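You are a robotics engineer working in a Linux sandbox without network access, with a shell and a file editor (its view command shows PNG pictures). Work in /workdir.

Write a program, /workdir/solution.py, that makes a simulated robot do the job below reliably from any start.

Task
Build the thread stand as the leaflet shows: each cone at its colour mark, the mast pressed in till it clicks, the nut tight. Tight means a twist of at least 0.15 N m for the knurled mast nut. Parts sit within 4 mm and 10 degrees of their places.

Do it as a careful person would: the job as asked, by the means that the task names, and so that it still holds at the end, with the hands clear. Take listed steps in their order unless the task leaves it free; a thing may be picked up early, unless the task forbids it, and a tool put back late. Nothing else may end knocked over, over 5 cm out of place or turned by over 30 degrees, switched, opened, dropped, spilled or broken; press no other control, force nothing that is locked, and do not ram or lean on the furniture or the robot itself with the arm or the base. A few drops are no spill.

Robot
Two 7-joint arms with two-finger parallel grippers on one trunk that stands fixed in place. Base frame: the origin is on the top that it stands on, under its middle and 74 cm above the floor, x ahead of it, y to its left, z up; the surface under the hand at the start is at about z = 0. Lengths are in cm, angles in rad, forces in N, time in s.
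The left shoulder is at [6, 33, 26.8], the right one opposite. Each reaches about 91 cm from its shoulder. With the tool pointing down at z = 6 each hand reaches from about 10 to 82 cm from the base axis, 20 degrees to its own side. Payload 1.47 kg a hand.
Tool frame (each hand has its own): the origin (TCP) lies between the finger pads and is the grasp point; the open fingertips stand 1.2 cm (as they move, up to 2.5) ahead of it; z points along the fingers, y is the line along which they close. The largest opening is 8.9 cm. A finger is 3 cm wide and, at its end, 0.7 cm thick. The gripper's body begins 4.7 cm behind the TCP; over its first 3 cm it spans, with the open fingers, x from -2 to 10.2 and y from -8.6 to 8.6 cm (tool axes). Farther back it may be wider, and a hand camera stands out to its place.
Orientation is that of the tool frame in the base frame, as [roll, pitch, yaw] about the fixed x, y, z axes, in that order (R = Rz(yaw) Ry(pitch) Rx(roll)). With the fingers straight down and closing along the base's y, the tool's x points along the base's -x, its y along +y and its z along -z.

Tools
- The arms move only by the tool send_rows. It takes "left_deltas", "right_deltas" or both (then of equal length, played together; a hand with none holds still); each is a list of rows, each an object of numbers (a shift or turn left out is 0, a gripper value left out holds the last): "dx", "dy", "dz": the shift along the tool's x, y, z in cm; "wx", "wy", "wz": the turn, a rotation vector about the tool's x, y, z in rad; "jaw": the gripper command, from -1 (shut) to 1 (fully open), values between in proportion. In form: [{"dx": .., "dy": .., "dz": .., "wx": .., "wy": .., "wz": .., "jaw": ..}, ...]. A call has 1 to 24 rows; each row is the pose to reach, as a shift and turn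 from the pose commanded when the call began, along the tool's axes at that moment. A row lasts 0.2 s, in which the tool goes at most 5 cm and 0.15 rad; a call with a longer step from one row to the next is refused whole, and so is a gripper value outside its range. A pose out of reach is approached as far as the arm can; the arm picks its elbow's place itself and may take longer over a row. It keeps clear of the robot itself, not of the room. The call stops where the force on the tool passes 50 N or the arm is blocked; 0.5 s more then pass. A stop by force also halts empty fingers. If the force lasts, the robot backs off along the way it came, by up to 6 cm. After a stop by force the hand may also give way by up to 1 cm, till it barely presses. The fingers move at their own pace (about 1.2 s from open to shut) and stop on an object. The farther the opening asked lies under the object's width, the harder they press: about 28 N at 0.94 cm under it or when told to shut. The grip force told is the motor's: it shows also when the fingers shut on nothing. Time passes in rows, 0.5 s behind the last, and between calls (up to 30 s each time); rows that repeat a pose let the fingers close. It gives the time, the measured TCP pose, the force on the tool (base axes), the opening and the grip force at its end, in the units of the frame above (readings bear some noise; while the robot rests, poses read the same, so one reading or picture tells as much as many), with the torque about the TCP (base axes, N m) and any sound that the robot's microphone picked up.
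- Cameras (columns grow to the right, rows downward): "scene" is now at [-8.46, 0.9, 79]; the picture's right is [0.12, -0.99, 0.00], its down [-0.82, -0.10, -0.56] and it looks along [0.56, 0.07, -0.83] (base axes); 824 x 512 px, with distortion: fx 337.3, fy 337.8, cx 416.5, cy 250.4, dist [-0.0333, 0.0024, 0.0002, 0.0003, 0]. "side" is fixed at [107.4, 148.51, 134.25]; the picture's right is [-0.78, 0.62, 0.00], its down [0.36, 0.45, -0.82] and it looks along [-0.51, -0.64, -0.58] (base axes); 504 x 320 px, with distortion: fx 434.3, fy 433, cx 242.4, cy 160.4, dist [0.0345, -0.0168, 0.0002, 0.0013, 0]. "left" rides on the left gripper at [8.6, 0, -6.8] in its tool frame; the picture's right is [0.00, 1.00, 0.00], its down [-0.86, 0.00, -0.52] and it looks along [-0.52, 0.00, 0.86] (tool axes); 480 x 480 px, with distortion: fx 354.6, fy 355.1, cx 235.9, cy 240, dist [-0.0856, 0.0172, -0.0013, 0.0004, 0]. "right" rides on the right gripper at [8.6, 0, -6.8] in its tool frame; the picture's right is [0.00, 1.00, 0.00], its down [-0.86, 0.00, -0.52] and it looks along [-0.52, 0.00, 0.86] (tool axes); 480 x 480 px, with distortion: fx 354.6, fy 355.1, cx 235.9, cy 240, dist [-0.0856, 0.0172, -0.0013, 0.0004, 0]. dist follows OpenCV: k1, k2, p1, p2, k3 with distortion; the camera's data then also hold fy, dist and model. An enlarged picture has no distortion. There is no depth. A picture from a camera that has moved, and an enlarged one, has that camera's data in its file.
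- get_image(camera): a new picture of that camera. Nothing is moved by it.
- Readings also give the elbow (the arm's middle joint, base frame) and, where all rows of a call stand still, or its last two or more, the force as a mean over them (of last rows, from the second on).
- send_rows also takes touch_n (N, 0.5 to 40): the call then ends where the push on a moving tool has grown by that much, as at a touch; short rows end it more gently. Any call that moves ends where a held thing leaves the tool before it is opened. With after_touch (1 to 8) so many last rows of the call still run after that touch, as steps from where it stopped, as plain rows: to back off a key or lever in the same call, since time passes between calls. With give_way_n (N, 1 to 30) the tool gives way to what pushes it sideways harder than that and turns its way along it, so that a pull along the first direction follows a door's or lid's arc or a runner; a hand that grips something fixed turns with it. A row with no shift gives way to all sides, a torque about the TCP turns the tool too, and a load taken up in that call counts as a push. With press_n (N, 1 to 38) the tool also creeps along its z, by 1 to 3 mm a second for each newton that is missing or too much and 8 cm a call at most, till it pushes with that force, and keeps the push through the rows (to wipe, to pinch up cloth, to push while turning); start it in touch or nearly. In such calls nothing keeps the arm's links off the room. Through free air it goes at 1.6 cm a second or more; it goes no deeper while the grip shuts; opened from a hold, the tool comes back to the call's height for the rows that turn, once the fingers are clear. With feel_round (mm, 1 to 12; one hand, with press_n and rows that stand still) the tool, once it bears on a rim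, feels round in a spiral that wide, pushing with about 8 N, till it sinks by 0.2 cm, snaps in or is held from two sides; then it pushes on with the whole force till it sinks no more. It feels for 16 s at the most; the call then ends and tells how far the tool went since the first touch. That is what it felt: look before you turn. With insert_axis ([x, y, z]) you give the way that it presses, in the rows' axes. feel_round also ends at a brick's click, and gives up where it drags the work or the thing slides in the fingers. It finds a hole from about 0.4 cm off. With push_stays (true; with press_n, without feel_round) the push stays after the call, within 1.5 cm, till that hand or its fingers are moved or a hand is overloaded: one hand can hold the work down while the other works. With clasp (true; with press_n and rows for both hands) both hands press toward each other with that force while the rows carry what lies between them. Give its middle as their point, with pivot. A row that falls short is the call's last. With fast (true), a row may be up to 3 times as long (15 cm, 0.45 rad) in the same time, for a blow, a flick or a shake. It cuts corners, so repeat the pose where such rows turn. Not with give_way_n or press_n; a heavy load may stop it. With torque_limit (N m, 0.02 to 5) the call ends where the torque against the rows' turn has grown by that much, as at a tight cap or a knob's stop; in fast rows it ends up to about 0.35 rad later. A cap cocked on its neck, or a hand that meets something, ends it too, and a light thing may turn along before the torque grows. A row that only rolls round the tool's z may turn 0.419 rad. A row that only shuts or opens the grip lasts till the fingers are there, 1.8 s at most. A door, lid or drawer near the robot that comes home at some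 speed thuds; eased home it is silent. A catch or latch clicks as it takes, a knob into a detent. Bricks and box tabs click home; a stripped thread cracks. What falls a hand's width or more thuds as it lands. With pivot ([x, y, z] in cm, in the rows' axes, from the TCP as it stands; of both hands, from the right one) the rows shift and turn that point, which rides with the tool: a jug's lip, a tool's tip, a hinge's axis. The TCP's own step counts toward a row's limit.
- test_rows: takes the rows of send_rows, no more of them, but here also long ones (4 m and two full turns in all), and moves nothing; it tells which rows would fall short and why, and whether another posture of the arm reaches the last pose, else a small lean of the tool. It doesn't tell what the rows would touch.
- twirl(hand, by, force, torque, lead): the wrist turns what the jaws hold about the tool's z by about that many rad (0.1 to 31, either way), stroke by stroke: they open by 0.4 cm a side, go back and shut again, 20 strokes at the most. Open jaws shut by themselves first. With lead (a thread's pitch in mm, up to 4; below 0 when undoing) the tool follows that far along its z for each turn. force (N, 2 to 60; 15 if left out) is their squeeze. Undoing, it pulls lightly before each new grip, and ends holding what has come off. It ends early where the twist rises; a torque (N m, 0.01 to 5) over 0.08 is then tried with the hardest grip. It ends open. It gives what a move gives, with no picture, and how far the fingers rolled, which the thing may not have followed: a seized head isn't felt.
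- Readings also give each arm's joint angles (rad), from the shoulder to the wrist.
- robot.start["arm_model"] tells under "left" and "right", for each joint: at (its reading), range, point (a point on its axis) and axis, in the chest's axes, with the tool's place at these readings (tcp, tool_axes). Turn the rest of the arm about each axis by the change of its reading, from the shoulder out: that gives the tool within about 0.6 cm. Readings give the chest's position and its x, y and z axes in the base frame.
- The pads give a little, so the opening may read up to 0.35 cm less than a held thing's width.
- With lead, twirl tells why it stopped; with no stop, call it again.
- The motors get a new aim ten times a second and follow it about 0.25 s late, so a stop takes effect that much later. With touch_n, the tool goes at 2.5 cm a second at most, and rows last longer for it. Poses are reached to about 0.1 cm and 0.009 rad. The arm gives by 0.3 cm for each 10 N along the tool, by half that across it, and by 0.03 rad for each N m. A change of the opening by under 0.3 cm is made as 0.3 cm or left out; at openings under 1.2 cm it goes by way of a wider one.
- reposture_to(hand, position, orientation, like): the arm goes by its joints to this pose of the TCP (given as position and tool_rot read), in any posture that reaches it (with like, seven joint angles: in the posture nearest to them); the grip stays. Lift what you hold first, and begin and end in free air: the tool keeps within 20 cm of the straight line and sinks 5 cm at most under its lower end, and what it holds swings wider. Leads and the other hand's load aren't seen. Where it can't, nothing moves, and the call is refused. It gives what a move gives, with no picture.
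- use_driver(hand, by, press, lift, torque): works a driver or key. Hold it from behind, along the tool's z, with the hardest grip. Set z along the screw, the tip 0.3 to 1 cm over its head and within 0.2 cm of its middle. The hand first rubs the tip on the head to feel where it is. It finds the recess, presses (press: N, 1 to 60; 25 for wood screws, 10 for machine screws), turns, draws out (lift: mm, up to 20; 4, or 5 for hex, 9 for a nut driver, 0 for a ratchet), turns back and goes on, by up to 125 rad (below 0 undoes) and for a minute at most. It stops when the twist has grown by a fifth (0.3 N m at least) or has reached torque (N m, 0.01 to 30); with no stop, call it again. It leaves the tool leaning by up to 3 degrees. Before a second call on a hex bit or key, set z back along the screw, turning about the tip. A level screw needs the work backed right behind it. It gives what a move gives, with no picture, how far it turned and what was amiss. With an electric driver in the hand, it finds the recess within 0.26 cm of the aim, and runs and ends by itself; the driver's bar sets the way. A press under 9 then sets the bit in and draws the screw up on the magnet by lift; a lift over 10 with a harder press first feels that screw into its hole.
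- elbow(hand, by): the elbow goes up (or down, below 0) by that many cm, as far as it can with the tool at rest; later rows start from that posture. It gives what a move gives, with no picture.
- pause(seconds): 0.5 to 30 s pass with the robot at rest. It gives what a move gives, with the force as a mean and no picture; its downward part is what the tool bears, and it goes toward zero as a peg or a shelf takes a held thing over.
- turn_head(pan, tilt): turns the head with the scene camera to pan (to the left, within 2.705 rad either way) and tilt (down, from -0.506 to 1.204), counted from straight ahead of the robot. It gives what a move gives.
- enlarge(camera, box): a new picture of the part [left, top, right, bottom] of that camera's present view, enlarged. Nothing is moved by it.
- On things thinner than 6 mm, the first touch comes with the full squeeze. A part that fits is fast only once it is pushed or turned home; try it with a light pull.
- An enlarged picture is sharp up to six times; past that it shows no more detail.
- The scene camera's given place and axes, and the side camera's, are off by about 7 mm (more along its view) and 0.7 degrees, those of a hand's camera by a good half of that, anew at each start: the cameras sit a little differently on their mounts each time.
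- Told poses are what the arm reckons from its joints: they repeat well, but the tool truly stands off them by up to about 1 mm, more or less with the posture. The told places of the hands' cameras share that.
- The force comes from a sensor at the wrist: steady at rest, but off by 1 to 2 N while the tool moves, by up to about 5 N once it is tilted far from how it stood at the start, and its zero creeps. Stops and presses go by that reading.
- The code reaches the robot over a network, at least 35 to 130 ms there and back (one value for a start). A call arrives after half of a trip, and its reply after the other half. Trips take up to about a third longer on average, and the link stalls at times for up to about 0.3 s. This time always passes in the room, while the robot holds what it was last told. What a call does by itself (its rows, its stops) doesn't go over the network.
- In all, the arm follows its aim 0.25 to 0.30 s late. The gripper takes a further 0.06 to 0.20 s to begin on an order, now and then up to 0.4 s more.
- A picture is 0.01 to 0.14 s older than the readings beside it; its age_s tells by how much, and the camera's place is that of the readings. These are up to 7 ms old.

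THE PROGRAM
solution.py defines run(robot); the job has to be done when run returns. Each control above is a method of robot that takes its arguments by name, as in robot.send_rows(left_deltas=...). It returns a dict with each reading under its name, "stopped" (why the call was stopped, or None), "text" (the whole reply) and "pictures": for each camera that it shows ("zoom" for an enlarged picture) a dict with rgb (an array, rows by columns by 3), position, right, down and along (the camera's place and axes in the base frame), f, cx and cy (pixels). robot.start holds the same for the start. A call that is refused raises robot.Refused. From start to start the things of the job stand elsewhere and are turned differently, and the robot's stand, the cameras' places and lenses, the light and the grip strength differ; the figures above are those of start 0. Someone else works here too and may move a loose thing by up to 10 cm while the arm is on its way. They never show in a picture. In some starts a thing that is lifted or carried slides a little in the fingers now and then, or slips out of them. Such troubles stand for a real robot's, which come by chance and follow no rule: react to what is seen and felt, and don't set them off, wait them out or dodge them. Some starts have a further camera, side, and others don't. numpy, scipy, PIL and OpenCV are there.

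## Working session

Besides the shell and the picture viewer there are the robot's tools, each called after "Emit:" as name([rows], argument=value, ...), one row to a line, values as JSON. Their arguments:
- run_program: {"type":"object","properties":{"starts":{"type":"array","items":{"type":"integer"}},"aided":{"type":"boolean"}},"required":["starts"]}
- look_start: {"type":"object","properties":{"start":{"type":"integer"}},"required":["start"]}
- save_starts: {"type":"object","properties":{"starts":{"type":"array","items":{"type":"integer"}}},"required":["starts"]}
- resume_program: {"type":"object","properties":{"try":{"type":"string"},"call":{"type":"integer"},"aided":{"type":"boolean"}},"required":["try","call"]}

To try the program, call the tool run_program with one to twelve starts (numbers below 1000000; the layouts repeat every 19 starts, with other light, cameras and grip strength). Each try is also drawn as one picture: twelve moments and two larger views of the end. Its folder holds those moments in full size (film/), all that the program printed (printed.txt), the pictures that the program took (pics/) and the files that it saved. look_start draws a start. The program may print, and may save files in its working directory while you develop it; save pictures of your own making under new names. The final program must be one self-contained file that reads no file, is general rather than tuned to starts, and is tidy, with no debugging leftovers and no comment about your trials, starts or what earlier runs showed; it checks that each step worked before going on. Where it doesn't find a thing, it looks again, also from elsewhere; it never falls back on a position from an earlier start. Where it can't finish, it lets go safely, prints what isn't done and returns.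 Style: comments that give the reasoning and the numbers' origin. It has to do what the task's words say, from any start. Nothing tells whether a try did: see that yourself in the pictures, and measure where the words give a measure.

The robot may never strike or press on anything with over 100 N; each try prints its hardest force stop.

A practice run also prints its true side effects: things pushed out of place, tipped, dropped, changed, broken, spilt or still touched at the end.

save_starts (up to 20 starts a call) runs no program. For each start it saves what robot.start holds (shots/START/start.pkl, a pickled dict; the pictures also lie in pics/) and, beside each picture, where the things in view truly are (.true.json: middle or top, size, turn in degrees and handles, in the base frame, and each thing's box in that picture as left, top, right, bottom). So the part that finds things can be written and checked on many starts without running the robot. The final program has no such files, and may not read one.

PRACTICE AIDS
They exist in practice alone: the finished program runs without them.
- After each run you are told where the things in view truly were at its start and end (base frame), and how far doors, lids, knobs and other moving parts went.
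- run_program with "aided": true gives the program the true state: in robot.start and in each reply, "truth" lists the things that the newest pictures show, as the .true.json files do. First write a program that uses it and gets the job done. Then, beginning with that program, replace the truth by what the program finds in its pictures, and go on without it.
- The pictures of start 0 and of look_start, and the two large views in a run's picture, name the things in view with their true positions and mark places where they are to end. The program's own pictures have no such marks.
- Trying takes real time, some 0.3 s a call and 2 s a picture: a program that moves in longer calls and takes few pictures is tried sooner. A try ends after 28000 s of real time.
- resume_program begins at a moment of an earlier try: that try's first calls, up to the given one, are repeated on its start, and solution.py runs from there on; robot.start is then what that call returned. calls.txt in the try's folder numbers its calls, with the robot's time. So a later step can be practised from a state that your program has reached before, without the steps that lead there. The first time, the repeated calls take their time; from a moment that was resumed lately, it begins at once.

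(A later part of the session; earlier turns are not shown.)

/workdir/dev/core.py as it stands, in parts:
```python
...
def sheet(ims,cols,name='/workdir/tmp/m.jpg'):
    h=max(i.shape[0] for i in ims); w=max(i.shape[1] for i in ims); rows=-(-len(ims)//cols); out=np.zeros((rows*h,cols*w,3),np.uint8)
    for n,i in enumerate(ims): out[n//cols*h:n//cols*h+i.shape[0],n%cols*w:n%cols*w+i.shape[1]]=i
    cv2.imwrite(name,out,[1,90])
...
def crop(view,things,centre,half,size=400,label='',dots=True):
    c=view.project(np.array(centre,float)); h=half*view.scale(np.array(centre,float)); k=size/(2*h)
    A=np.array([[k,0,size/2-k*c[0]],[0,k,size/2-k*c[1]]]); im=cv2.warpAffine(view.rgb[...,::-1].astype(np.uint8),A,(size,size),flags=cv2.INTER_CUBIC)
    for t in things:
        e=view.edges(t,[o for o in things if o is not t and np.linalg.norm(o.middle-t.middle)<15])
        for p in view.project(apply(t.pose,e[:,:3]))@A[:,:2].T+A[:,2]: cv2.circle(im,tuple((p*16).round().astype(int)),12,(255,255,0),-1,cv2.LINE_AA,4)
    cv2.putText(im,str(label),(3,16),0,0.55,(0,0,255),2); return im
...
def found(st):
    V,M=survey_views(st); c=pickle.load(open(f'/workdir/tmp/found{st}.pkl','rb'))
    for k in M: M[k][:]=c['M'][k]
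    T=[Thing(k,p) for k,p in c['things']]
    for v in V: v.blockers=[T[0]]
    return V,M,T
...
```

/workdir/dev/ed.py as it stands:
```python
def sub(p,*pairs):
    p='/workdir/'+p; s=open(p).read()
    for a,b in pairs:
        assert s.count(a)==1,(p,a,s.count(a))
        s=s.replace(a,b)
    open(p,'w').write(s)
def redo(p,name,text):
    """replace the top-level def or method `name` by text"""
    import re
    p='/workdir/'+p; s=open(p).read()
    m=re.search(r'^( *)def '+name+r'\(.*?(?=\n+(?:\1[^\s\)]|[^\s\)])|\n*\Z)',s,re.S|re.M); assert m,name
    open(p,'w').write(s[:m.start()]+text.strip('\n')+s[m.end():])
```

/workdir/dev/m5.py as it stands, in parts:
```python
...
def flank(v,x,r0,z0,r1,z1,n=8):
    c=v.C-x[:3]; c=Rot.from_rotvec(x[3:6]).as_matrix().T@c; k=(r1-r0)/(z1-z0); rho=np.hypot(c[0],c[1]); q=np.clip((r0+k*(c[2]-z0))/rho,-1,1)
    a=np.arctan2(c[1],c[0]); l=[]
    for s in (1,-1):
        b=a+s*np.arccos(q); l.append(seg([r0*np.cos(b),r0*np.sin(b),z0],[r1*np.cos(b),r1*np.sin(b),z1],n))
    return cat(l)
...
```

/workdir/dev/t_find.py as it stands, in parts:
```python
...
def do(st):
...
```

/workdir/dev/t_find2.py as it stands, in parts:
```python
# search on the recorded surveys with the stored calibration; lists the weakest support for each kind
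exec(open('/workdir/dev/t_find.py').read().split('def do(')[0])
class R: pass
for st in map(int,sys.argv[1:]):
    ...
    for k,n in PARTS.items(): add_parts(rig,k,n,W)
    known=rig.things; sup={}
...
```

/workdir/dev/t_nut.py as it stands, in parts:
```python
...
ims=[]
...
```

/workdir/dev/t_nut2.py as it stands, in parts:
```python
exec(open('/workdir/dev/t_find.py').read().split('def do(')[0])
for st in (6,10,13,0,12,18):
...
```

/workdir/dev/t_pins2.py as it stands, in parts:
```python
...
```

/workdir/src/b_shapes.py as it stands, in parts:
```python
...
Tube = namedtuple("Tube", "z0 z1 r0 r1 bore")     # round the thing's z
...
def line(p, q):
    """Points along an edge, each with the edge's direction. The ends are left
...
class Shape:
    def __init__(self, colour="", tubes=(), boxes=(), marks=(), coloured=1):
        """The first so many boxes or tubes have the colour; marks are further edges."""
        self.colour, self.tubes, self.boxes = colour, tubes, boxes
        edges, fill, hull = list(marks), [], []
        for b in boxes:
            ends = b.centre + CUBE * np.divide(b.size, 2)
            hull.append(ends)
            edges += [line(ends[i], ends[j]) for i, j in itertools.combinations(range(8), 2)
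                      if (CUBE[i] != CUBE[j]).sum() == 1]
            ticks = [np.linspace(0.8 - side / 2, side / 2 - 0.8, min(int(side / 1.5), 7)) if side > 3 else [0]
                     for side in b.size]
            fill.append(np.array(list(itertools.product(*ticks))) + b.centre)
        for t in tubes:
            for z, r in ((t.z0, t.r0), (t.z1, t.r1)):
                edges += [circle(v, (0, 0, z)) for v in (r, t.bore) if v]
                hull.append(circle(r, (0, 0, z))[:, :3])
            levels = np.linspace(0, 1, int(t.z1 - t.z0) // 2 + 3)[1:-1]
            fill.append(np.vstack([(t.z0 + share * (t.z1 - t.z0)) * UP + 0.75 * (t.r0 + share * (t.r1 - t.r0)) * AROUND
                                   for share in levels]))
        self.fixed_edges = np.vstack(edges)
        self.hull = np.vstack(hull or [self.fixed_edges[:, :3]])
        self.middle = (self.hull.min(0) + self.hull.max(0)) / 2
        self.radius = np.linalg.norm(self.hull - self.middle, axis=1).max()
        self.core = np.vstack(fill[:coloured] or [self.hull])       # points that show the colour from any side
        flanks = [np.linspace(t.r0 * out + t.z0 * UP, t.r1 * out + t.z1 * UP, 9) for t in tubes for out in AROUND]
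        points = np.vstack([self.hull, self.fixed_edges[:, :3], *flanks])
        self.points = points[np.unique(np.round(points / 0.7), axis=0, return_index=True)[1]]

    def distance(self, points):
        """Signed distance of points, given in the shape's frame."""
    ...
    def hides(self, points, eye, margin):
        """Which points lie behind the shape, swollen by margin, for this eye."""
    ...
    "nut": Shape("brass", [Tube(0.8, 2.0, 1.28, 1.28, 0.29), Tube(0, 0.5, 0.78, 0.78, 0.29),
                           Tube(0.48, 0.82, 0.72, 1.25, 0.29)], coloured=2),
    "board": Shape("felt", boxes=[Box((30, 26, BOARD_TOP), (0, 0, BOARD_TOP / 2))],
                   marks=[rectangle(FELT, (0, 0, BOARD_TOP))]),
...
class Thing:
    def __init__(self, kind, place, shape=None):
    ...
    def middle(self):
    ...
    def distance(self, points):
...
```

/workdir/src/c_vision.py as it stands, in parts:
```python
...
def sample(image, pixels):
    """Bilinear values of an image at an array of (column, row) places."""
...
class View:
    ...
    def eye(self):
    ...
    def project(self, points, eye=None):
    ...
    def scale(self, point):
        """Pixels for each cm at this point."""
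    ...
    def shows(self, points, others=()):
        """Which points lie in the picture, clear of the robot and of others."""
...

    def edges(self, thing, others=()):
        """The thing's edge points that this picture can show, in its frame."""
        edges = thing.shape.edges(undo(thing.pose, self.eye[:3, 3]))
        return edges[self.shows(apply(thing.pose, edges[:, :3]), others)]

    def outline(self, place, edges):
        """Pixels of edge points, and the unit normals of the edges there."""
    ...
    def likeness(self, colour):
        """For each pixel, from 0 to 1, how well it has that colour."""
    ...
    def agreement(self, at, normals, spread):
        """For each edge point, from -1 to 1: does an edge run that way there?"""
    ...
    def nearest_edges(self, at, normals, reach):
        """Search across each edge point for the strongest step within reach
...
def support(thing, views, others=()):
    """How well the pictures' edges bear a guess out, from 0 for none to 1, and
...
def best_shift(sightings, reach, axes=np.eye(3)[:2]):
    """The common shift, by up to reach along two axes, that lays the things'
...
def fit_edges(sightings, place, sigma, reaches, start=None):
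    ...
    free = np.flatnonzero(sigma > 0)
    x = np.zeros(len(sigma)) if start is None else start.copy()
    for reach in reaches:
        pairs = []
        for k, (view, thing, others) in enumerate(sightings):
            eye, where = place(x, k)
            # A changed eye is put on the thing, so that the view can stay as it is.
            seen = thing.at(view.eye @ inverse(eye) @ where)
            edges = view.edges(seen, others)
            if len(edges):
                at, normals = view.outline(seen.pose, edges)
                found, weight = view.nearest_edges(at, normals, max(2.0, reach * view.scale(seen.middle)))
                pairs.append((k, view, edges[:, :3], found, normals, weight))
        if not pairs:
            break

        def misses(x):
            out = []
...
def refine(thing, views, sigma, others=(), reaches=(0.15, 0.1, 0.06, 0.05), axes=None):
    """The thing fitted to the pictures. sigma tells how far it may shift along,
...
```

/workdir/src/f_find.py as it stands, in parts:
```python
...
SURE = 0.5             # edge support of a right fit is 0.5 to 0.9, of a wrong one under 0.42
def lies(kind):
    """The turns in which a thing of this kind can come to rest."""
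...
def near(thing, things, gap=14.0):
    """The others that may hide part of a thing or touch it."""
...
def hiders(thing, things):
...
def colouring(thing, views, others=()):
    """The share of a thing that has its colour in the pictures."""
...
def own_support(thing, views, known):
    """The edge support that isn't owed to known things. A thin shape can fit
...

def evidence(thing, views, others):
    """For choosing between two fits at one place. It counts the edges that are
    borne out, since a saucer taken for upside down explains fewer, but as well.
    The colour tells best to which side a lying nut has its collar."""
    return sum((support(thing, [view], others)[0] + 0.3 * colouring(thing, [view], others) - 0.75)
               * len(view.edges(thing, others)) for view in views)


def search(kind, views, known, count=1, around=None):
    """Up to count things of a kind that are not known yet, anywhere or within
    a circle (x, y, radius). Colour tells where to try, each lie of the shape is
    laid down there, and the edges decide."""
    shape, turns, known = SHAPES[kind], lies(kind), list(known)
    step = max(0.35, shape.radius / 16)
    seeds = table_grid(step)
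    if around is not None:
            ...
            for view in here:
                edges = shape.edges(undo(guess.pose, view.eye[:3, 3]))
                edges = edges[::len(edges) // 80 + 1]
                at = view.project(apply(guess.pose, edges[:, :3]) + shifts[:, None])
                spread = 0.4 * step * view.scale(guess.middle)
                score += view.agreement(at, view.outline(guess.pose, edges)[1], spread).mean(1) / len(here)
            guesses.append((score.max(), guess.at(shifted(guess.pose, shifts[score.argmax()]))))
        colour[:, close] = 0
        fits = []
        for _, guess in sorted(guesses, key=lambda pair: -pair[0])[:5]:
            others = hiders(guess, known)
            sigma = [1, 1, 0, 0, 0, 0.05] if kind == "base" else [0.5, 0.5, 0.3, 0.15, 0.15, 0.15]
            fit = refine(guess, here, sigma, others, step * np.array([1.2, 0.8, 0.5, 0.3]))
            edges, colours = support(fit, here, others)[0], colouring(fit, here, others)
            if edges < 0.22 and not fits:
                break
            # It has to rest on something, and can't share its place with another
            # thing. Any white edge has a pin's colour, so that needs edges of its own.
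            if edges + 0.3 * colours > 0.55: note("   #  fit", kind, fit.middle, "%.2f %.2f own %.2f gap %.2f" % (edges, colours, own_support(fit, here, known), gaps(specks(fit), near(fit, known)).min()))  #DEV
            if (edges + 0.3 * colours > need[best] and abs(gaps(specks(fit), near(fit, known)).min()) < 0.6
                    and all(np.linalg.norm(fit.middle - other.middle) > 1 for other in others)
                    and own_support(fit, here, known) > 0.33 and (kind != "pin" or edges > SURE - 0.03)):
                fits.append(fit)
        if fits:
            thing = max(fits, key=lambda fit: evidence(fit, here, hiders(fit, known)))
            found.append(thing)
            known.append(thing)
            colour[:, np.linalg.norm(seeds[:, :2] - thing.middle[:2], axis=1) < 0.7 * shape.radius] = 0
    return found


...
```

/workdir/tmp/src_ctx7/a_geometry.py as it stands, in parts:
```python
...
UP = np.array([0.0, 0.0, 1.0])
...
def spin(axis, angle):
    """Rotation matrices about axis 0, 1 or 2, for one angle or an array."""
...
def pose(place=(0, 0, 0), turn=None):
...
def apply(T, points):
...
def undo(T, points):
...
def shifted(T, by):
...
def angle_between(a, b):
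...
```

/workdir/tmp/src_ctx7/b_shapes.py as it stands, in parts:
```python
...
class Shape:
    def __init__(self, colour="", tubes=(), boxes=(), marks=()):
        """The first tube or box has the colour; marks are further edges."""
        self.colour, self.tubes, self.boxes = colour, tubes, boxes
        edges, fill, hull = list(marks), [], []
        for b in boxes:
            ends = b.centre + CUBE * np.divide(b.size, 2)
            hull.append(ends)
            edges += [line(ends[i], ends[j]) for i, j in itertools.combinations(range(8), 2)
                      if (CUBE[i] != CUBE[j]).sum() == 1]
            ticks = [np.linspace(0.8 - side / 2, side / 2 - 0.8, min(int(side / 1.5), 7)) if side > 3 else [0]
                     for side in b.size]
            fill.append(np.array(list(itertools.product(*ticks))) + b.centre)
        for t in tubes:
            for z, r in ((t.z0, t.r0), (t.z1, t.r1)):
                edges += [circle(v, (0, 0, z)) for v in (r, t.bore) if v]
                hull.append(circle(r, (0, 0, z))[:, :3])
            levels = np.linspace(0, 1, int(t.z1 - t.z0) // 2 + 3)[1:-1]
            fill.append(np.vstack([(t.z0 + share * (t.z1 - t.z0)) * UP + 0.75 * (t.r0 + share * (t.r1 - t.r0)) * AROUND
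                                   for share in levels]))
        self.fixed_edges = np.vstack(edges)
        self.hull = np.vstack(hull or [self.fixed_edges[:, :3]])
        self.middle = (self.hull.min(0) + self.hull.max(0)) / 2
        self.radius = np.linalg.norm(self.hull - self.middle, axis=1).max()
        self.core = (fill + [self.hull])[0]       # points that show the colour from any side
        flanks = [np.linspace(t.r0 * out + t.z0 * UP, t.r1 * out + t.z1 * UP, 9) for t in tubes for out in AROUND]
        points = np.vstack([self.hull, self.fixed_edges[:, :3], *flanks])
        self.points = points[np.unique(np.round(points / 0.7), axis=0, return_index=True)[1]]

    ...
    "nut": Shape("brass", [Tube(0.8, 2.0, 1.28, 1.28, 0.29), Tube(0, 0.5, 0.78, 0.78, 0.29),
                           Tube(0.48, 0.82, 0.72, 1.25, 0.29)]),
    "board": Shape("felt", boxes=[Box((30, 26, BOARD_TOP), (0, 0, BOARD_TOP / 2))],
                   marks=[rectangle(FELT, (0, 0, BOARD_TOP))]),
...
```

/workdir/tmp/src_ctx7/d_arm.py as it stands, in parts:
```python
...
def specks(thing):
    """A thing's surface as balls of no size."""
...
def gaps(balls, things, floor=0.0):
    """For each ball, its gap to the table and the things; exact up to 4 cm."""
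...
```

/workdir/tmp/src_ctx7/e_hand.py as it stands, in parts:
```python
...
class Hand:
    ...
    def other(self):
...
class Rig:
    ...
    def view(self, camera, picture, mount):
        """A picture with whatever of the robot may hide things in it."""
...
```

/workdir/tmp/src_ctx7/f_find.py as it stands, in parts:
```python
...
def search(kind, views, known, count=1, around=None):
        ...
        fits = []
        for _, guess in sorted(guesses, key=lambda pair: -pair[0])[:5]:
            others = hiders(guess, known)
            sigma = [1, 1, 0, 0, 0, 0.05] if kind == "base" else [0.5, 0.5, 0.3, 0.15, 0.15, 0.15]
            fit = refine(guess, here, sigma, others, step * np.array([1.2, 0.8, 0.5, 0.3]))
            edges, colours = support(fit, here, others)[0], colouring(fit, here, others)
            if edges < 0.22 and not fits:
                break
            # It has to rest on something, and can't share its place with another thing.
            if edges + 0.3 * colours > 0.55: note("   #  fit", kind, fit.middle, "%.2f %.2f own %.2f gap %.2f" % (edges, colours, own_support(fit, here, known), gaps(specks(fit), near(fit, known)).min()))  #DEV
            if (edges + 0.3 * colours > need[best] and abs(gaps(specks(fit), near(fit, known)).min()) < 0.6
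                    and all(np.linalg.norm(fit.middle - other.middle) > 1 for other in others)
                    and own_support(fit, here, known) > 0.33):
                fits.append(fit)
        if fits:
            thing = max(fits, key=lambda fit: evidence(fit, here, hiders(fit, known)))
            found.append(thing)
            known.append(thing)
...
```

```bash
cd /workdir && export OMP_NUM_THREADS=1 && grep -n "edges(" src/*.py | grep -v "def \|#DEV" | cut -c1-170 && cat > /tmp/e.py <<'E'
exec(open('/workdir/dev/ed.py').read())
sub('src/b_shapes.py',('''marks=(), coloured=1):
        """The first so many boxes or tubes have the colour; marks are further edges."""
        self.colour, self.tubes, self.boxes = colour, tubes, boxes
''','''marks=(), coloured=1, knurled=False):
        """The first so many boxes or tubes have the colour; marks are further
        edges; the first tube may be knurled."""
        self.colour, self.tubes, self.boxes, self.knurled = colour, tubes, boxes, knurled
'''),
('''coloured=2),''','''coloured=2, knurled=True),'''))
redo('src/b_shapes.py','edges','''
    def edges(self, eye, grooves=True):
        """The edges and outlines that an eye sees, in the shape's frame. Where
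        a knurl faces the eye, its grooves show how it lies, but not where."""
        edges, level = [self.fixed_edges], np.hypot(*eye[:2]) + 1e-9
        for t in self.tubes:
            # A tube's outline runs where the line of sight grazes its flank.
            graze = (t.r0 + (t.r1 - t.r0) / (t.z1 - t.z0) * (eye[2] - t.z0)) / level
            if abs(graze) < 0.95 and t.z1 - t.z0 > 0.5:
                grooved = grooves and self.knurled and level > abs(eye[2])
                shares = np.r_[-1, 1, np.linspace(-0.6, 0.6, 12 * grooved)]
                for out in spin(2, np.arctan2(eye[1], eye[0]) + np.arccos(graze) * shares)[:, :, 0]:
                    edges.append(line(t.r0 * out + t.z0 * UP, t.r1 * out + t.z1 * UP))
        edges = np.vstack(edges)
        edges = edges[self.distance(edges[:, :3]) > -0.01]
        return edges[~self.hides(edges[:, :3], eye, -0.012)]
''')
sub('src/c_vision.py',('''    def edges(self, thing, others=()):''','''    def edges(self, thing, others=(), grooves=True):'''),
('''        edges = thing.shape.edges(undo(thing.pose, self.eye[:3, 3]))
        return edges[self''','''        edges = thing.shape.edges(undo(thing.pose, self.eye[:3, 3]), grooves)
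        return edges[self'''),
('''            edges = view.edges(seen, others)
''','''            edges = view.edges(seen, others, grooves=False)
'''))
E
python3 /tmp/e.py; python3 dev/t_nut2.py; python3 dev/t_nut.py 6 10 13 17 0 12 18
```

```text
src/c_vision.py:102:        edges = thing.shape.edges(undo(thing.pose, self.eye[:3, 3]))
src/c_vision.py:169:        every = thing.shape.edges(undo(thing.pose, view.eye[:3, 3]))
src/c_vision.py:188:            edges = view.edges(thing.at(shifted(thing.pose, total)), others)
src/c_vision.py:221:            edges = view.edges(seen, others)
src/c_vision.py:224:                found, weight = view.nearest_edges(at, normals, max(2.0, reach * view.scale(seen.middle)))
src/c_vision.py:255:    x = fit_edges([(view, thing, others) for view in views],
src/f_find.py:82:        at, normals = view.outline(thing.pose, view.edges(thing, hiders(thing, known)))
src/f_find.py:85:            theirs, across = view.outline(other.pose, view.edges(other))
src/f_find.py:99:               * len(view.edges(thing, others)) for view in views)
src/f_find.py:160:                edges = shape.edges(undo(guess.pose, view.eye[:3, 3]))
src/f_find.py:266:    x = fit_edges([(view, thing, ()) for view, thing in pairs], place, sigma, (0.35, 0.25, 0.15, 0.1, 0.08, 0.08), x)
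src/h_track.py:297:    x = fit_edges([(view, thing, hidden) for view in views for thing, hidden in zip(things, others)], place, sigma,
6 [43.97 11.34  1.29] [ 0.11 -0.99  0.  ] sup 0.49 col 0.91 ev 10 [0.63, 0.47, 0.49, 0.46, 0.3]
6 [44.04 10.58  1.2 ] [-0.1   0.99  0.03] sup 0.49 col 0.72 ev -37 [0.59, 0.52, 0.4, 0.59, 0.3]
10 [41.66 31.35  1.26] [-0.02 -1.   -0.01] sup 0.57 col 0.89 ev 64 [0.55, 0.53, 0.59, 0.57, 0.62]
10 [41.65 30.57  1.26] [ 0.02  1.   -0.  ] sup 0.53 col 0.58 ev -33 [0.47, 0.47, 0.66, 0.51, 0.53]
13 [53.07 11.74  1.3 ] [ 0.28 -0.96  0.03] sup 0.52 col 0.97 ev 50 [0.35, 0.47, 0.44, 0.58, 0.66, 0.6]
13 [53.29 10.95  1.31] [-0.26  0.96 -0.05] sup 0.51 col 0.66 ev -36 [0.48, 0.52, 0.48, 0.49, 0.53, 0.52]
0 [45.57 33.99  2.23] [-0.01 -0.    1.  ] sup 0.70 col 0.98 ev 112 [0.83, 0.82, 0.81, 0.49, 0.59]
0 [45.61 33.99  2.19] [ 0.07  0.01 -1.  ] sup 0.58 col 0.99 ev 84 [0.56, 0.57, 0.57, 0.6, 0.58]
12 [51.2  15.65  1.03] [ 0.03  0.01 -1.  ] sup 0.69 col 0.96 ev 122 [0.69, 0.7, 0.63, 0.76]
12 [51.1  15.64  0.98] [ 0.1  -0.01  1.  ] sup 0.42 col 0.91 ev -29 [0.51, 0.53, 0.61, 0.18]
18 [42.94 -1.74  0.97] [-0.01 -0.01 -1.  ] sup 0.50 col 0.96 ev 22 [0.69, 0.73, 0.32, 0.32]
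18 [42.93 -1.69  0.81] [ 0.06 -0.06  1.  ] sup 0.31 col 0.97 ev -74 [0.62, 0.61, 0.17, 0.08]
6 old [array([43.98, 11.39,  1.3 ])]
   #  fit nut [44.   11.41  1.12] 0.33 0.88 own 0.29 gap 0.07
   #  fit nut [43.97 11.34  1.28] 0.50 0.91 own 0.48 gap 0.00
   #  fit nut [43.76 10.9   1.09] 0.30 0.87 own 0.28 gap -0.09
   #  fit nut [43.97 11.34  1.29] 0.49 0.91 own 0.48 gap 0.01
   #  fit nut [44.02 10.59  1.19] 0.48 0.73 own 0.47 gap -0.09
[(array([43.97, 11.34,  1.28]), array([ 0.11, -0.99, -0.  ]))]
[('scene', 0.63), ('left', 0.48), ('left', 0.49), ('left', 0.46), ('right', 0.3)]
10 old [array([41.66, 31.34,  1.24])]
   #  fit nut [41.63 31.17  0.87] 0.55 0.85 own 0.55 gap -0.16
   #  fit nut [41.66 31.36  1.26] 0.57 0.89 own 0.57 gap -0.02
   #  fit nut [41.8  31.04  1.23] 0.34 0.88 own 0.34 gap -0.00
   #  fit nut [41.74 31.28  1.21] 0.33 0.96 own 0.33 gap 0.16
   #  fit nut [41.5  31.2   1.17] 0.33 0.89 own 0.33 gap -0.04
[(array([41.66, 31.36,  1.26]), array([-0.02, -1.  , -0.01]))]
[('scene', 0.55), ('scene', 0.53), ('left', 0.59), ('left', 0.57), ('left', 0.62)]
13 old [array([53.07, 11.73,  1.27])]
   #  fit nut [53.07 11.74  1.3 ] 0.52 0.97 own 0.52 gap 0.02
   #  fit nut [53.18 11.44  1.07] 0.35 0.89 own 0.34 gap -0.02
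   #  fit nut [53.07 11.73  1.29] 0.52 0.97 own 0.52 gap 0.02
   #  fit nut [53.32 11.68  1.08] 0.28 0.92 own 0.28 gap -0.13
   #  fit nut [53.3  10.95  1.32] 0.51 0.66 own 0.51 gap 0.01
[(array([53.07, 11.74,  1.3 ]), array([ 0.28, -0.96,  0.03]))]
[('scene', 0.35), ('scene', 0.47), ('left', 0.44), ('left', 0.58), ('left', 0.66), ('right', 0.6)]
17 old [array([47.19, -6.44,  3.28])]
   #  fit nut [45.62  9.31  1.35] 0.44 0.85 own 0.43 gap 0.02
   #  fit nut [45.78  9.19  1.  ] 0.33 0.75 own 0.31 gap -0.02
   #  fit nut [45.63  8.53  1.28] 0.41 0.57 own 0.41 gap 0.01
   #  fit nut [45.61  9.31  1.33] 0.44 0.86 own 0.44 gap 0.00
[(array([45.61,  9.31,  1.33]), array([-0.02, -1.  , -0.07]))]
[('scene', 0.51), ('left', 0.43), ('left', 0.51), ('left', 0.33)]
0 old [array([45.56, 33.99,  2.28])]
   #  fit nut [45.57 33.99  2.23] 0.70 0.98 own 0.70 gap 0.02
   #  fit nut [45.64 34.03  2.33] 0.61 0.99 own 0.60 gap 0.02
   #  fit nut [45.45 34.04  2.47] 0.39 1.00 own 0.38 gap 0.04
   #  fit nut [45.69 33.95  2.37] 0.35 0.97 own 0.35 gap -0.04
   #  fit nut [45.62 34.09  2.36] 0.38 0.99 own 0.38 gap -0.07
[(array([45.57, 33.99,  2.23]), array([-0.01, -0.  ,  1.  ]))]
[('scene', 0.83), ('scene', 0.82), ('left', 0.81), ('left', 0.49), ('left', 0.59)]
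12 old [array([51.21, 15.64,  1.02])]
   #  fit nut [51.2  15.65  1.03] 0.69 0.96 own 0.69 gap -0.02
   #  fit nut [50.95 15.63  0.74] 0.38 0.81 own 0.38 gap -0.42
   #  fit nut [51.04 15.83  0.81] 0.38 0.87 own 0.38 gap -0.42
   #  fit nut [51.24 15.64  0.86] 0.42 0.96 own 0.42 gap -0.36
   #  fit nut [51.06 15.58  1.1 ] 0.33 0.93 own 0.33 gap -0.11
[(array([51.2 , 15.65,  1.03]), array([ 0.03,  0.01, -1.  ]))]
[('scene', 0.69), ('scene', 0.7), ('left', 0.63), ('left', 0.76)]
18 old [array([42.94, -1.73,  0.97])]
   #  fit nut [43.18 -1.62  1.07] 0.32 0.98 own 0.32 gap -0.10
   #  fit nut [43.2  -1.71  0.9 ] 0.50 0.94 own 0.50 gap -0.32
   #  fit nut [42.94 -1.74  0.97] 0.50 0.96 own 0.50 gap -0.04
   #  fit nut [42.88 -2.    0.83] 0.40 0.91 own 0.40 gap -0.44
   #  fit nut [42.75 -1.74  0.69] 0.39 0.92 own 0.39 gap -0.54
[(array([42.94, -1.74,  0.97]), array([-0.01, -0.01, -1.  ]))]
[('scene', 0.69), ('left', 0.72), ('left', 0.32), ('left', 0.32)]
```

```bash
cd /workdir && export OMP_NUM_THREADS=1 && cat > /tmp/e.py <<'E'
exec(open('/workdir/dev/ed.py').read())
import shutil
shutil.copy('tmp/src_ctx7/b_shapes.py','src/b_shapes.py')
sub('src/b_shapes.py',('''    def __init__(self, colour="", tubes=(), boxes=(), marks=()):
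        """The first tube or box has the colour; marks are further edges."""
''','''    def __init__(self, colour="", tubes=(), boxes=(), marks=(), coloured=1):
        """The first so many boxes or tubes have the colour; marks are further edges."""
'''),
('''        self.core = (fill + [self.hull])[0]       # points that show the colour from any side
''','''        self.core = np.vstack(fill[:coloured] or [self.hull])       # points that show the colour from any side
'''),
('''                           Tube(0.48, 0.82, 0.72, 1.25, 0.29)]),
''','''                           Tube(0.48, 0.82, 0.72, 1.25, 0.29)], coloured=2),
'''))
sub('src/c_vision.py',('''    def edges(self, thing, others=(), grooves=True):''','''    def edges(self, thing, others=()):'''),
('''self.eye[:3, 3]), grooves)''','''self.eye[:3, 3]))'''),
(''', grooves=False)''',''')'''))
E
python3 /tmp/e.py; diff -r src tmp/src_ctx7 | grep -c . ; cat > /tmp/t.py <<'E'
exec(open('/workdir/dev/t_find.py').read().split('def do(')[0])
F=[]; _ev=evidence
def evidence(t,v,o):
    e=_ev(t,v,o); F.append(t); print(t.middle,t.axis,'ev %.0f'%e,[len(x.edges(t,o)) for x in v]); return e
V,M,T=found(10); W=[v for v in V if v.tag in('scene','board')]; known=[t for t in T if t.kind!='nut']
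search('nut',W,known,1); vs=[v for v in W if v.shows(F[0].middle[None]).all()]
sheet([crop(v,[t],t.middle,2.6,300,v.camera) for t in F[:2] for v in vs[:5]],5)
E
python3 /tmp/t.py
```

```text
87
[41.63 31.18  0.87] [-0.01  0.05  1.  ] ev 26 [89, 89, 113, 61, 71, 0]
[41.66 31.36  1.26] [-0.02 -1.   -0.01] ev 29 [103, 103, 101, 89, 95, 0]
```

View /workdir/tmp/m.jpg

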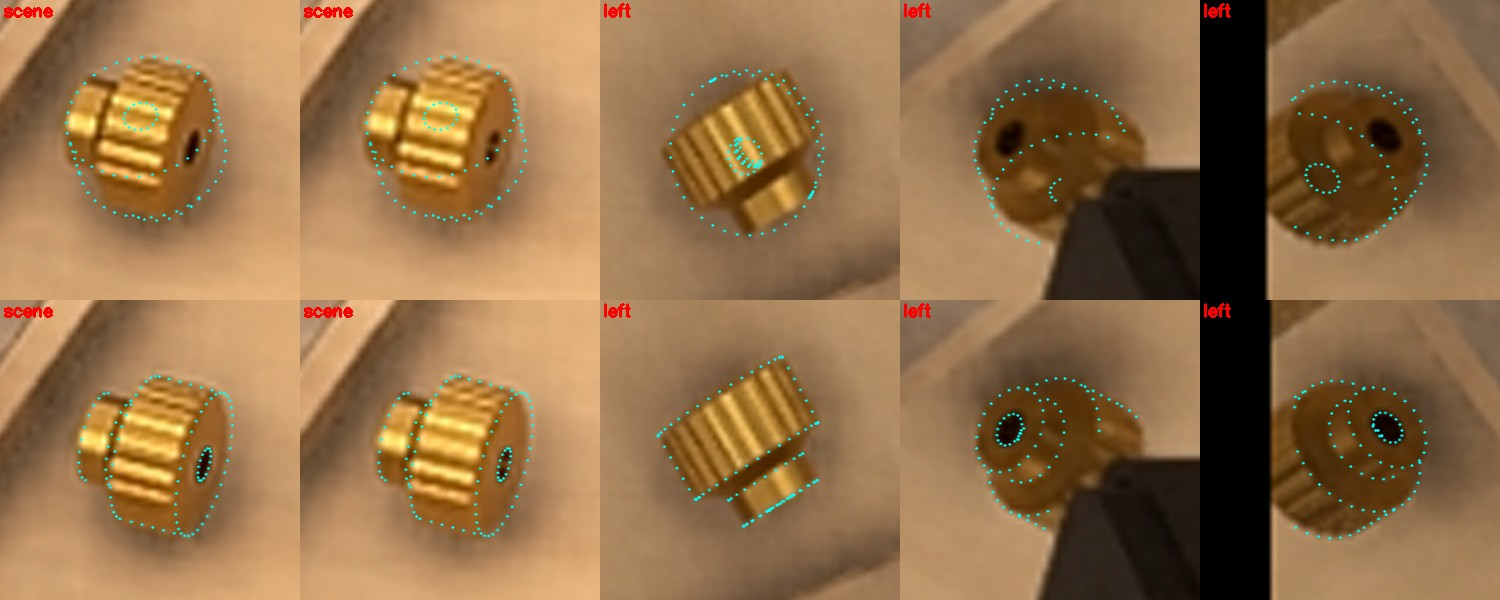

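```bash
cd /workdir && export OMP_NUM_THREADS=1 && cat > /tmp/t.py <<'E'
exec(open('/workdir/dev/t_find.py').read().split('def do(')[0])
def border(thing,view,others):
    e=view.edges(thing,others)
    if not len(e): return 0
    at,n=view.outline(thing.pose,e); s=view.scale(thing.middle); L=view.likeness(thing.shape.colour); d=max(0.12*s,1.5)
    ln=np.linalg.norm(view.project(apply(thing.pose,e[:,:3]+0.01*e[:,3:]))-at,axis=1)/(0.01*s)
    return (abs(sample(L,at+d*n)-sample(L,at-d*n))*ln).sum()
def sharp(thing,view,others):
    e=view.edges(thing,others)
    if not len(e): return 0
    at,n=view.outline(thing.pose,e); s=view.scale(thing.middle); f,w=view.nearest_edges(at,n,2.0)
    a=view.agreement(at,n,.03*s)
    return (np.maximum(a,0)*w*np.exp(-(np.linalg.norm(f-at,axis=1)/1.0)**2)).sum()
kind=sys.argv[1]
for st in map(int,sys.argv[2:]):
    V,M,T=found(st); W=[v for v in V if v.tag in('scene','board')]
    for t in [t for t in T if t.kind==kind][:2]:
        known=[x for x in T if x is not t]
        if st==17: t=search('nut',W,known,1) or [Thing('nut',pose((45.6,10.3,1.3),spin(0,np.pi/2)))]; t=t[0]
        others=hiders(t,known); out=[]
        vs=[v for v in W if v.shows(t.middle[None]).all()]
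        for turn in lies(kind):
            g=Thing(kind,pose(t.middle-turn@t.shape.middle,turn))
            low=apply(g.pose,g.shape.hull)[:,2].min()-apply(t.pose,t.shape.hull)[:,2].min(); g=g.at(shifted(g.pose,-low*UP))
            g=g.at(shifted(g.pose,best_shift([(v,g,others) for v in vs],1.0)[0]))
            f=refine(g,vs,[.5,.5,.3,.15,.15,.15],others,.35*np.array([1.2,.8,.5,.3]))
            out.append((angle_between(f.axis,t.axis),support(f,vs,others)[0],colouring(f,vs,others),evidence(f,vs,others),sum(border(f,v,others) for v in vs),sum(sharp(f,v,others) for v in vs)))
        out=np.array(out); good=out[:,0]<.12
        print(st,'right',good.sum(),out[good].max(0)[1:] if good.any() else None,'wrong',out[out[:,0]>.4].max(0)[1:])
E
python3 /tmp/t.py nut 6 10 13 17 0 12 18 3 > tmp/f1.txt 2>&1 & python3 /tmp/t.py saucer 0 1 17 > tmp/f2.txt 2>&1;  python3 /tmp/t.py holder 1 7 12 >> tmp/f2.txt 2>&1; wait; cat tmp/f1.txt tmp/f2.txt
```

```text
6 right 2 [  0.49   0.91   6.7  252.25 190.58] wrong [  0.44   0.94 -31.83 189.24 140.35]
10 right 1 [  0.54   0.89  28.8  226.97 247.03] wrong [  0.55   0.94  23.67 180.86 162.62]
13 right 2 [  0.48   0.97   9.18 270.   234.58] wrong [  0.46   0.96 -49.   214.42 201.99]
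17 right 1 [  0.42   0.84 -32.83 137.78 129.24] wrong [  0.36   0.85 -57.84 116.74  97.18]
0 right 1 [  0.7    0.98 111.82 267.88 288.62] wrong [  0.58   1.    84.4  193.59 193.87]
12 right 1 [  0.7    0.96 115.02 304.36 311.03] wrong [  0.7    0.98  66.92 203.07 204.45]
18 right 1 [  0.71   0.96 125.98 247.65 299.3 ] wrong [  0.57   0.98  41.45 148.62 132.  ]
3 right 1 [  0.74   1.   134.13 255.25 263.6 ] wrong [  0.54   1.    57.74 192.81 183.13]
0 right 1 [  0.87   0.97 324.01 365.24 550.09] wrong [  0.81   0.99 206.33 292.13 395.55]
0 right 1 [  0.83   0.91 261.51 287.6  453.19] wrong [  0.78   0.86 164.23 235.67 321.71]
1 right 1 [  0.87   0.9  388.82 399.26 693.66] wrong [  0.82   0.83 238.8  376.97 543.79]
1 right 1 [  0.88   0.94 412.14 446.47 701.24] wrong [  0.84   0.88 267.68 380.8  552.88]
17 right 0 None wrong [   0.21    0.   -299.73    0.02   86.26]
17 right 0 None wrong [   0.21    0.   -299.73    0.02   86.26]
1 right 1 [  0.9    0.97 203.36 217.82 323.02] wrong [  0.58   1.    55.7  139.77 171.53]
1 right 3 [  0.77   0.96 112.38  91.89 246.88] wrong [  0.55   0.96  31.81 110.93 138.58]
7 right 1 [  0.89   0.97 197.58 216.82 323.38] wrong [  0.59   0.98  60.43 150.84 153.54]
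7 right 3 [  0.76   0.97 108.76 159.44 215.73] wrong [  0.51   0.97  18.4  121.67 130.5 ]
12 right 1 [  0.91   0.96 197.36 186.18 300.05] wrong [  0.63   0.94  73.67 115.16 131.79]
12 right 4 [  0.82   0.96 123.94  95.83 206.8 ] wrong [  0.66   0.93  56.09  90.84 107.87]
```

```bash
cd /workdir && export OMP_NUM_THREADS=1 && cat > /tmp/e.py <<'E'
exec(open('/workdir/dev/ed.py').read())
redo('src/f_find.py','evidence','''
def evidence(thing, views, others):
    """For choosing between fits at one place: the number of edge points that
    lie right on a sharp edge. A share wouldn't do, since a saucer taken for
    upside down explains fewer edges, but as well. The colour tells best to
    which side a lying nut has its collar."""
    count = 0.0
    for view in views:
        at, normals = view.outline(thing.pose, view.edges(thing, others))
        if len(at):
            found, weight = view.nearest_edges(at, normals, 2.0)
            along = np.maximum(view.agreement(at, normals, 0.03 * view.scale(thing.middle)), 0)
            count += (along * weight * np.exp(-((found - at) ** 2).sum(1))).sum()
    return count * colouring(thing, views, others)
''')
sub('src/f_find.py',('''        fits = []
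        for _, guess in sorted(guesses, key=lambda pair: -pair[0])[:5]:
''','''        fits, sure = [], False
        for _, guess in sorted(guesses, key=lambda pair: -pair[0])[:10 if kind == "nut" else 5]:
'''),
('''            # It has to rest on something, and can't share its place with another
            # thing. Any white edge has a pin's colour, so that needs edges of its own.
''','''            # It has to rest on something, and can't share its place with another thing.
'''),
('''            if (edges + 0.3 * colours > need[best] and abs(gaps(specks(fit), near(fit, known)).min()) < 0.6
                    and all(np.linalg.norm(fit.middle - other.middle) > 1 for other in others)
                    and own_support(fit, here, known) > 0.33 and (kind != "pin" or edges > SURE - 0.03)):
                fits.append(fit)
        if fits:
''','''            if (abs(gaps(specks(fit), near(fit, known)).min()) < 0.6 and own_support(fit, here, known) > 0.33
                    and all(np.linalg.norm(fit.middle - other.middle) > 1 for other in others)):
                fits.append(fit)
                # Any white edge has a pin's colour, so there the colour counts for less.
                sure |= edges + 0.3 * min(colours, 0.75 if kind == "pin" else 1) > need[best]
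        if sure:
'''))
E
python3 /tmp/e.py; python3 dev/t_pins2.py | tail -12; (python3 dev/t_find2.py 0 1 2 3 4 5 6 7 8 9 > tmp/f1.txt 2>&1 &) ; python3 dev/t_find2.py 10 11 12 13 14 15 16 17 18 > tmp/f2.txt 2>&1; sleep 55; cat tmp/f1.txt tmp/f2.txt
```

```text
   #  fit pin [54.07 12.72  0.41] 0.55 0.74 own 0.55 gap -0.10
   #  fit pin [54.03 12.83  0.43] 0.48 0.66 own 0.48 gap -0.13
   #  fit pin [53.95 12.41  0.4 ] 0.56 0.54 own 0.55 gap -0.14
   #  fit pin [38.5   2.96  2.57] 0.62 0.60 own 0.58 gap -0.07
   #  fit pin [38.56  3.26  2.65] 0.45 0.54 own 0.42 gap -0.06
   #  fit pin [38.51  2.94  2.68] 0.45 0.49 own 0.41 gap -0.09
[array([54.07, 12.72,  0.41]), array([38.5 ,  2.96,  2.57])]
   #  fit pin [38.5   2.96  2.57] 0.62 0.60 own 0.58 gap -0.07
   #  fit pin [38.56  3.26  2.65] 0.45 0.54 own 0.42 gap -0.06
   #  fit pin [38.51  2.94  2.68] 0.45 0.49 own 0.41 gap -0.09
small [array([38.5 ,  2.96,  2.57])]
0 missing {} [] t51 red82 yel76 tea80 pin74 sau83 hol76 gui72 mas69 nut70 pin47
1 missing {} [] t51 red79 yel79 tea82 pin74 sau86 hol76 gui75 mas66 nut75 pin45
2 missing {} [] t57 red82 yel73 tea82 pin70 sau82 hol73 gui79 mas68 nut75 pin42
3 missing {} [] t42 red80 yel78 tea81 pin72 sau85 hol89 gui79 mas66 nut72 pin40
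4 missing {} [] t30 red80 yel78 tea79 pin71 sau80 hol79 gui80 mas69 nut80 pin53
5 missing {} [] t33 red80 yel69 tea82 pin75 sau86 hol79 gui74 mas67 nut79 pin44
6 missing {} [] t50 red81 yel77 tea84 pin78 sau78 hol78 gui83 mas73 nut49 pin49
7 missing {} [] t52 red77 yel72 tea78 pin70 sau77 hol74 gui73 mas62 nut81 pin49
8 missing {} [] t55 red79 yel75 tea76 pin71 sau76 hol73 gui77 mas67 nut81 pin49
10 missing {} [] t45 red81 yel78 tea84 pin74 sau76 hol91 gui80 mas67 nut54 pin49
11 missing {} [] t49 red81 yel76 tea83 pin74 sau80 hol73 gui71 mas63 nut77 pin48
12 missing {} [] t51 red79 yel79 tea78 pin75 sau83 hol75 gui78 mas66 nut71 pin50
13 missing {} [] t45 red81 yel78 tea81 pin74 sau87 hol83 gui79 mas70 nut48 pin51
14 missing {} [] t30 red79 yel78 tea79 pin72 sau79 hol87 gui80 mas68 nut80 pin53
15 missing {} [] t28 red81 yel68 tea80 pin75 sau84 hol90 gui79 mas68 nut79 pin49
16 missing {} [] t41 red77 yel76 tea79 pin74 sau81 hol82 gui76 mas66 nut76 pin49
17 missing {'nut': 1} ['saucer@[54.5, -49.5, 1.8] d=[0.38 0.06 0.06] tilt 7/7'] t60 red59 yel59 tea72 pin57 sau81 hol73 gui62 mas63 pin39
18 missing {} [] t49 red82 yel76 tea85 pin77 sau82 hol79 gui81 mas68 nut71 pin49[ WARN:0@6.298] global loadsave.cpp:1063 imwrite_ Unsupported depth image for selected encoder is fallbacked to CV_8U.
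```

```bash
cd /workdir && export OMP_NUM_THREADS=1 && cat > /tmp/e.py <<'E'
exec(open('/workdir/dev/ed.py').read())
sub('src/f_find.py',('''                # Any white edge has a pin's colour, so there the colour counts for less.
                sure |= edges + 0.3 * min(colours, 0.75 if kind == "pin" else 1) > need[best]
''','''                # Any white edge has a pin's colour, and a nut's grooves cross its edges.
                sure |= edges + 0.3 * min(colours, 1 - 0.25 * (kind == "pin")) + 0.06 * (kind == "nut") > need[best]
'''))
E
python3 /tmp/e.py; python3 dev/t_nut.py 17 | tail -3; python3 dev/build.py dev dev/x_drop.py
```

```text
   #  fit nut [45.78  9.19  1.  ] 0.33 0.75 own 0.31 gap -0.02
[(array([45.62,  9.31,  1.35]), array([-0.02, -1.  , -0.07]))]
[('scene', 0.38), ('left', 0.41), ('left', 0.67), ('left', 0.18)]
2358 lines
```

Emit:
run_program(starts=[36])

```text
start 36: the program ran to its end; ended at 1740 s after 884 calls; force stops 0; side effects: none; picture: runs/026_start36/film.png
truly, at the start (base frame, cm): thread stand base middle [49.5, -6.8, 1.8], turned 14.0 degrees; spool pin middle [35.4, -45.5, 5.7], turned 86.0 degrees; white cone saucer middle [54.5, -49.4, 1.8], turned 89.0 degrees; black cone holder middle [45.4, -44.5, 2.9], turned 139.0 degrees; red thread cone middle [38.0, 27.3, 5.3], turned 90.0 degrees; spool pin middle [35.8, -39.1, 5.7], turned 86.0 degrees; white cone saucer middle [62.6, -42.2, 1.4], turned -66.0 degrees; black cone holder middle [40.0, -40.8, 2.9], turned 13.0 degrees; yellow thread cone middle [37.7, 12.1, 5.3], turned 145.0 degrees; spool pin middle [36.2, -32.7, 5.7], turned 86.0 degrees; white cone saucer middle [54.7, -26.6, 1.8], turned -18.0 degrees; black cone holder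 middle [34.8, -52.5, 1.1], turned -159.0 degrees; teal thread cone middle [48.5, 34.1, 5.3], turned -4.0 degrees; spool pin middle [36.6, -26.3, 5.7], turned 86.0 degrees; white cone saucer middle [45.3, -28.2, 1.8], turned -35.0 degrees; black cone holder middle [40.1, -44.8, 2.9], turned 84.0 degrees
truly, at the end (base frame, cm): thread stand base middle [49.5, -6.8, 1.8], turned 14.0 degrees; spool pin middle [38.7, -9.0, 5.3], turned 119.0 degrees; white cone saucer middle [44.8, -7.4, 2.7], turned 107.0 degrees; black cone holder middle [60.0, -3.7, 4.1], turned 79.0 degrees; red thread cone middle [38.8, -9.0, 6.5], turned 45.0 degrees; spool pin middle [60.0, -3.6, 5.3], turned 64.0 degrees; white cone saucer middle [53.9, -5.1, 2.7], turned -71.0 degrees; black cone holder middle [38.7, -9.1, 4.1], turned 58.0 degrees; yellow thread cone middle [44.8, -7.5, 6.5], turned -118.0 degrees; spool pin middle [44.8, -7.5, 5.3], turned 119.0 degrees; white cone saucer middle [38.7, -9.1, 2.7], turned -5.0 degrees; black cone holder middle [54.0, -5.2, 4.1], turned -50.0 degrees; teal thread cone middle [53.9, -5.1, 6.5], turned -34.0 degrees; spool pin middle [53.9, -5.1, 5.3], turned 119.0 degrees; white cone saucer middle [60.1, -3.6, 2.7], turned -9.0 degrees; black cone holder middle [44.8, -7.5, 4.1], turned 112.0 degrees
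Trouble: the pin slipped out of the right hand.
Trouble: the pin slipped out of the right hand.
Trouble: no grasp brings the pin to its place.
Trouble: the saucer slipped out of the right hand.
Trouble: the holder slipped out of the right hand.
Trouble: the yellow cone slipped out of the left hand.
Trouble: the mast slipped out of the left hand.
Trouble: the guide slipped out of the left hand.
Trouble: no grasp brings the guide to its place.
Trouble: no grasp brings the guide to its place.
Trouble: no grasp brings the guide to its place.
Trouble: no grasp brings the guide to its place.
Trouble: no grasp brings the guide to its place.
Trouble: no grasp brings the guide to its place.
Not done: guide, nut, tightening the nut.
```

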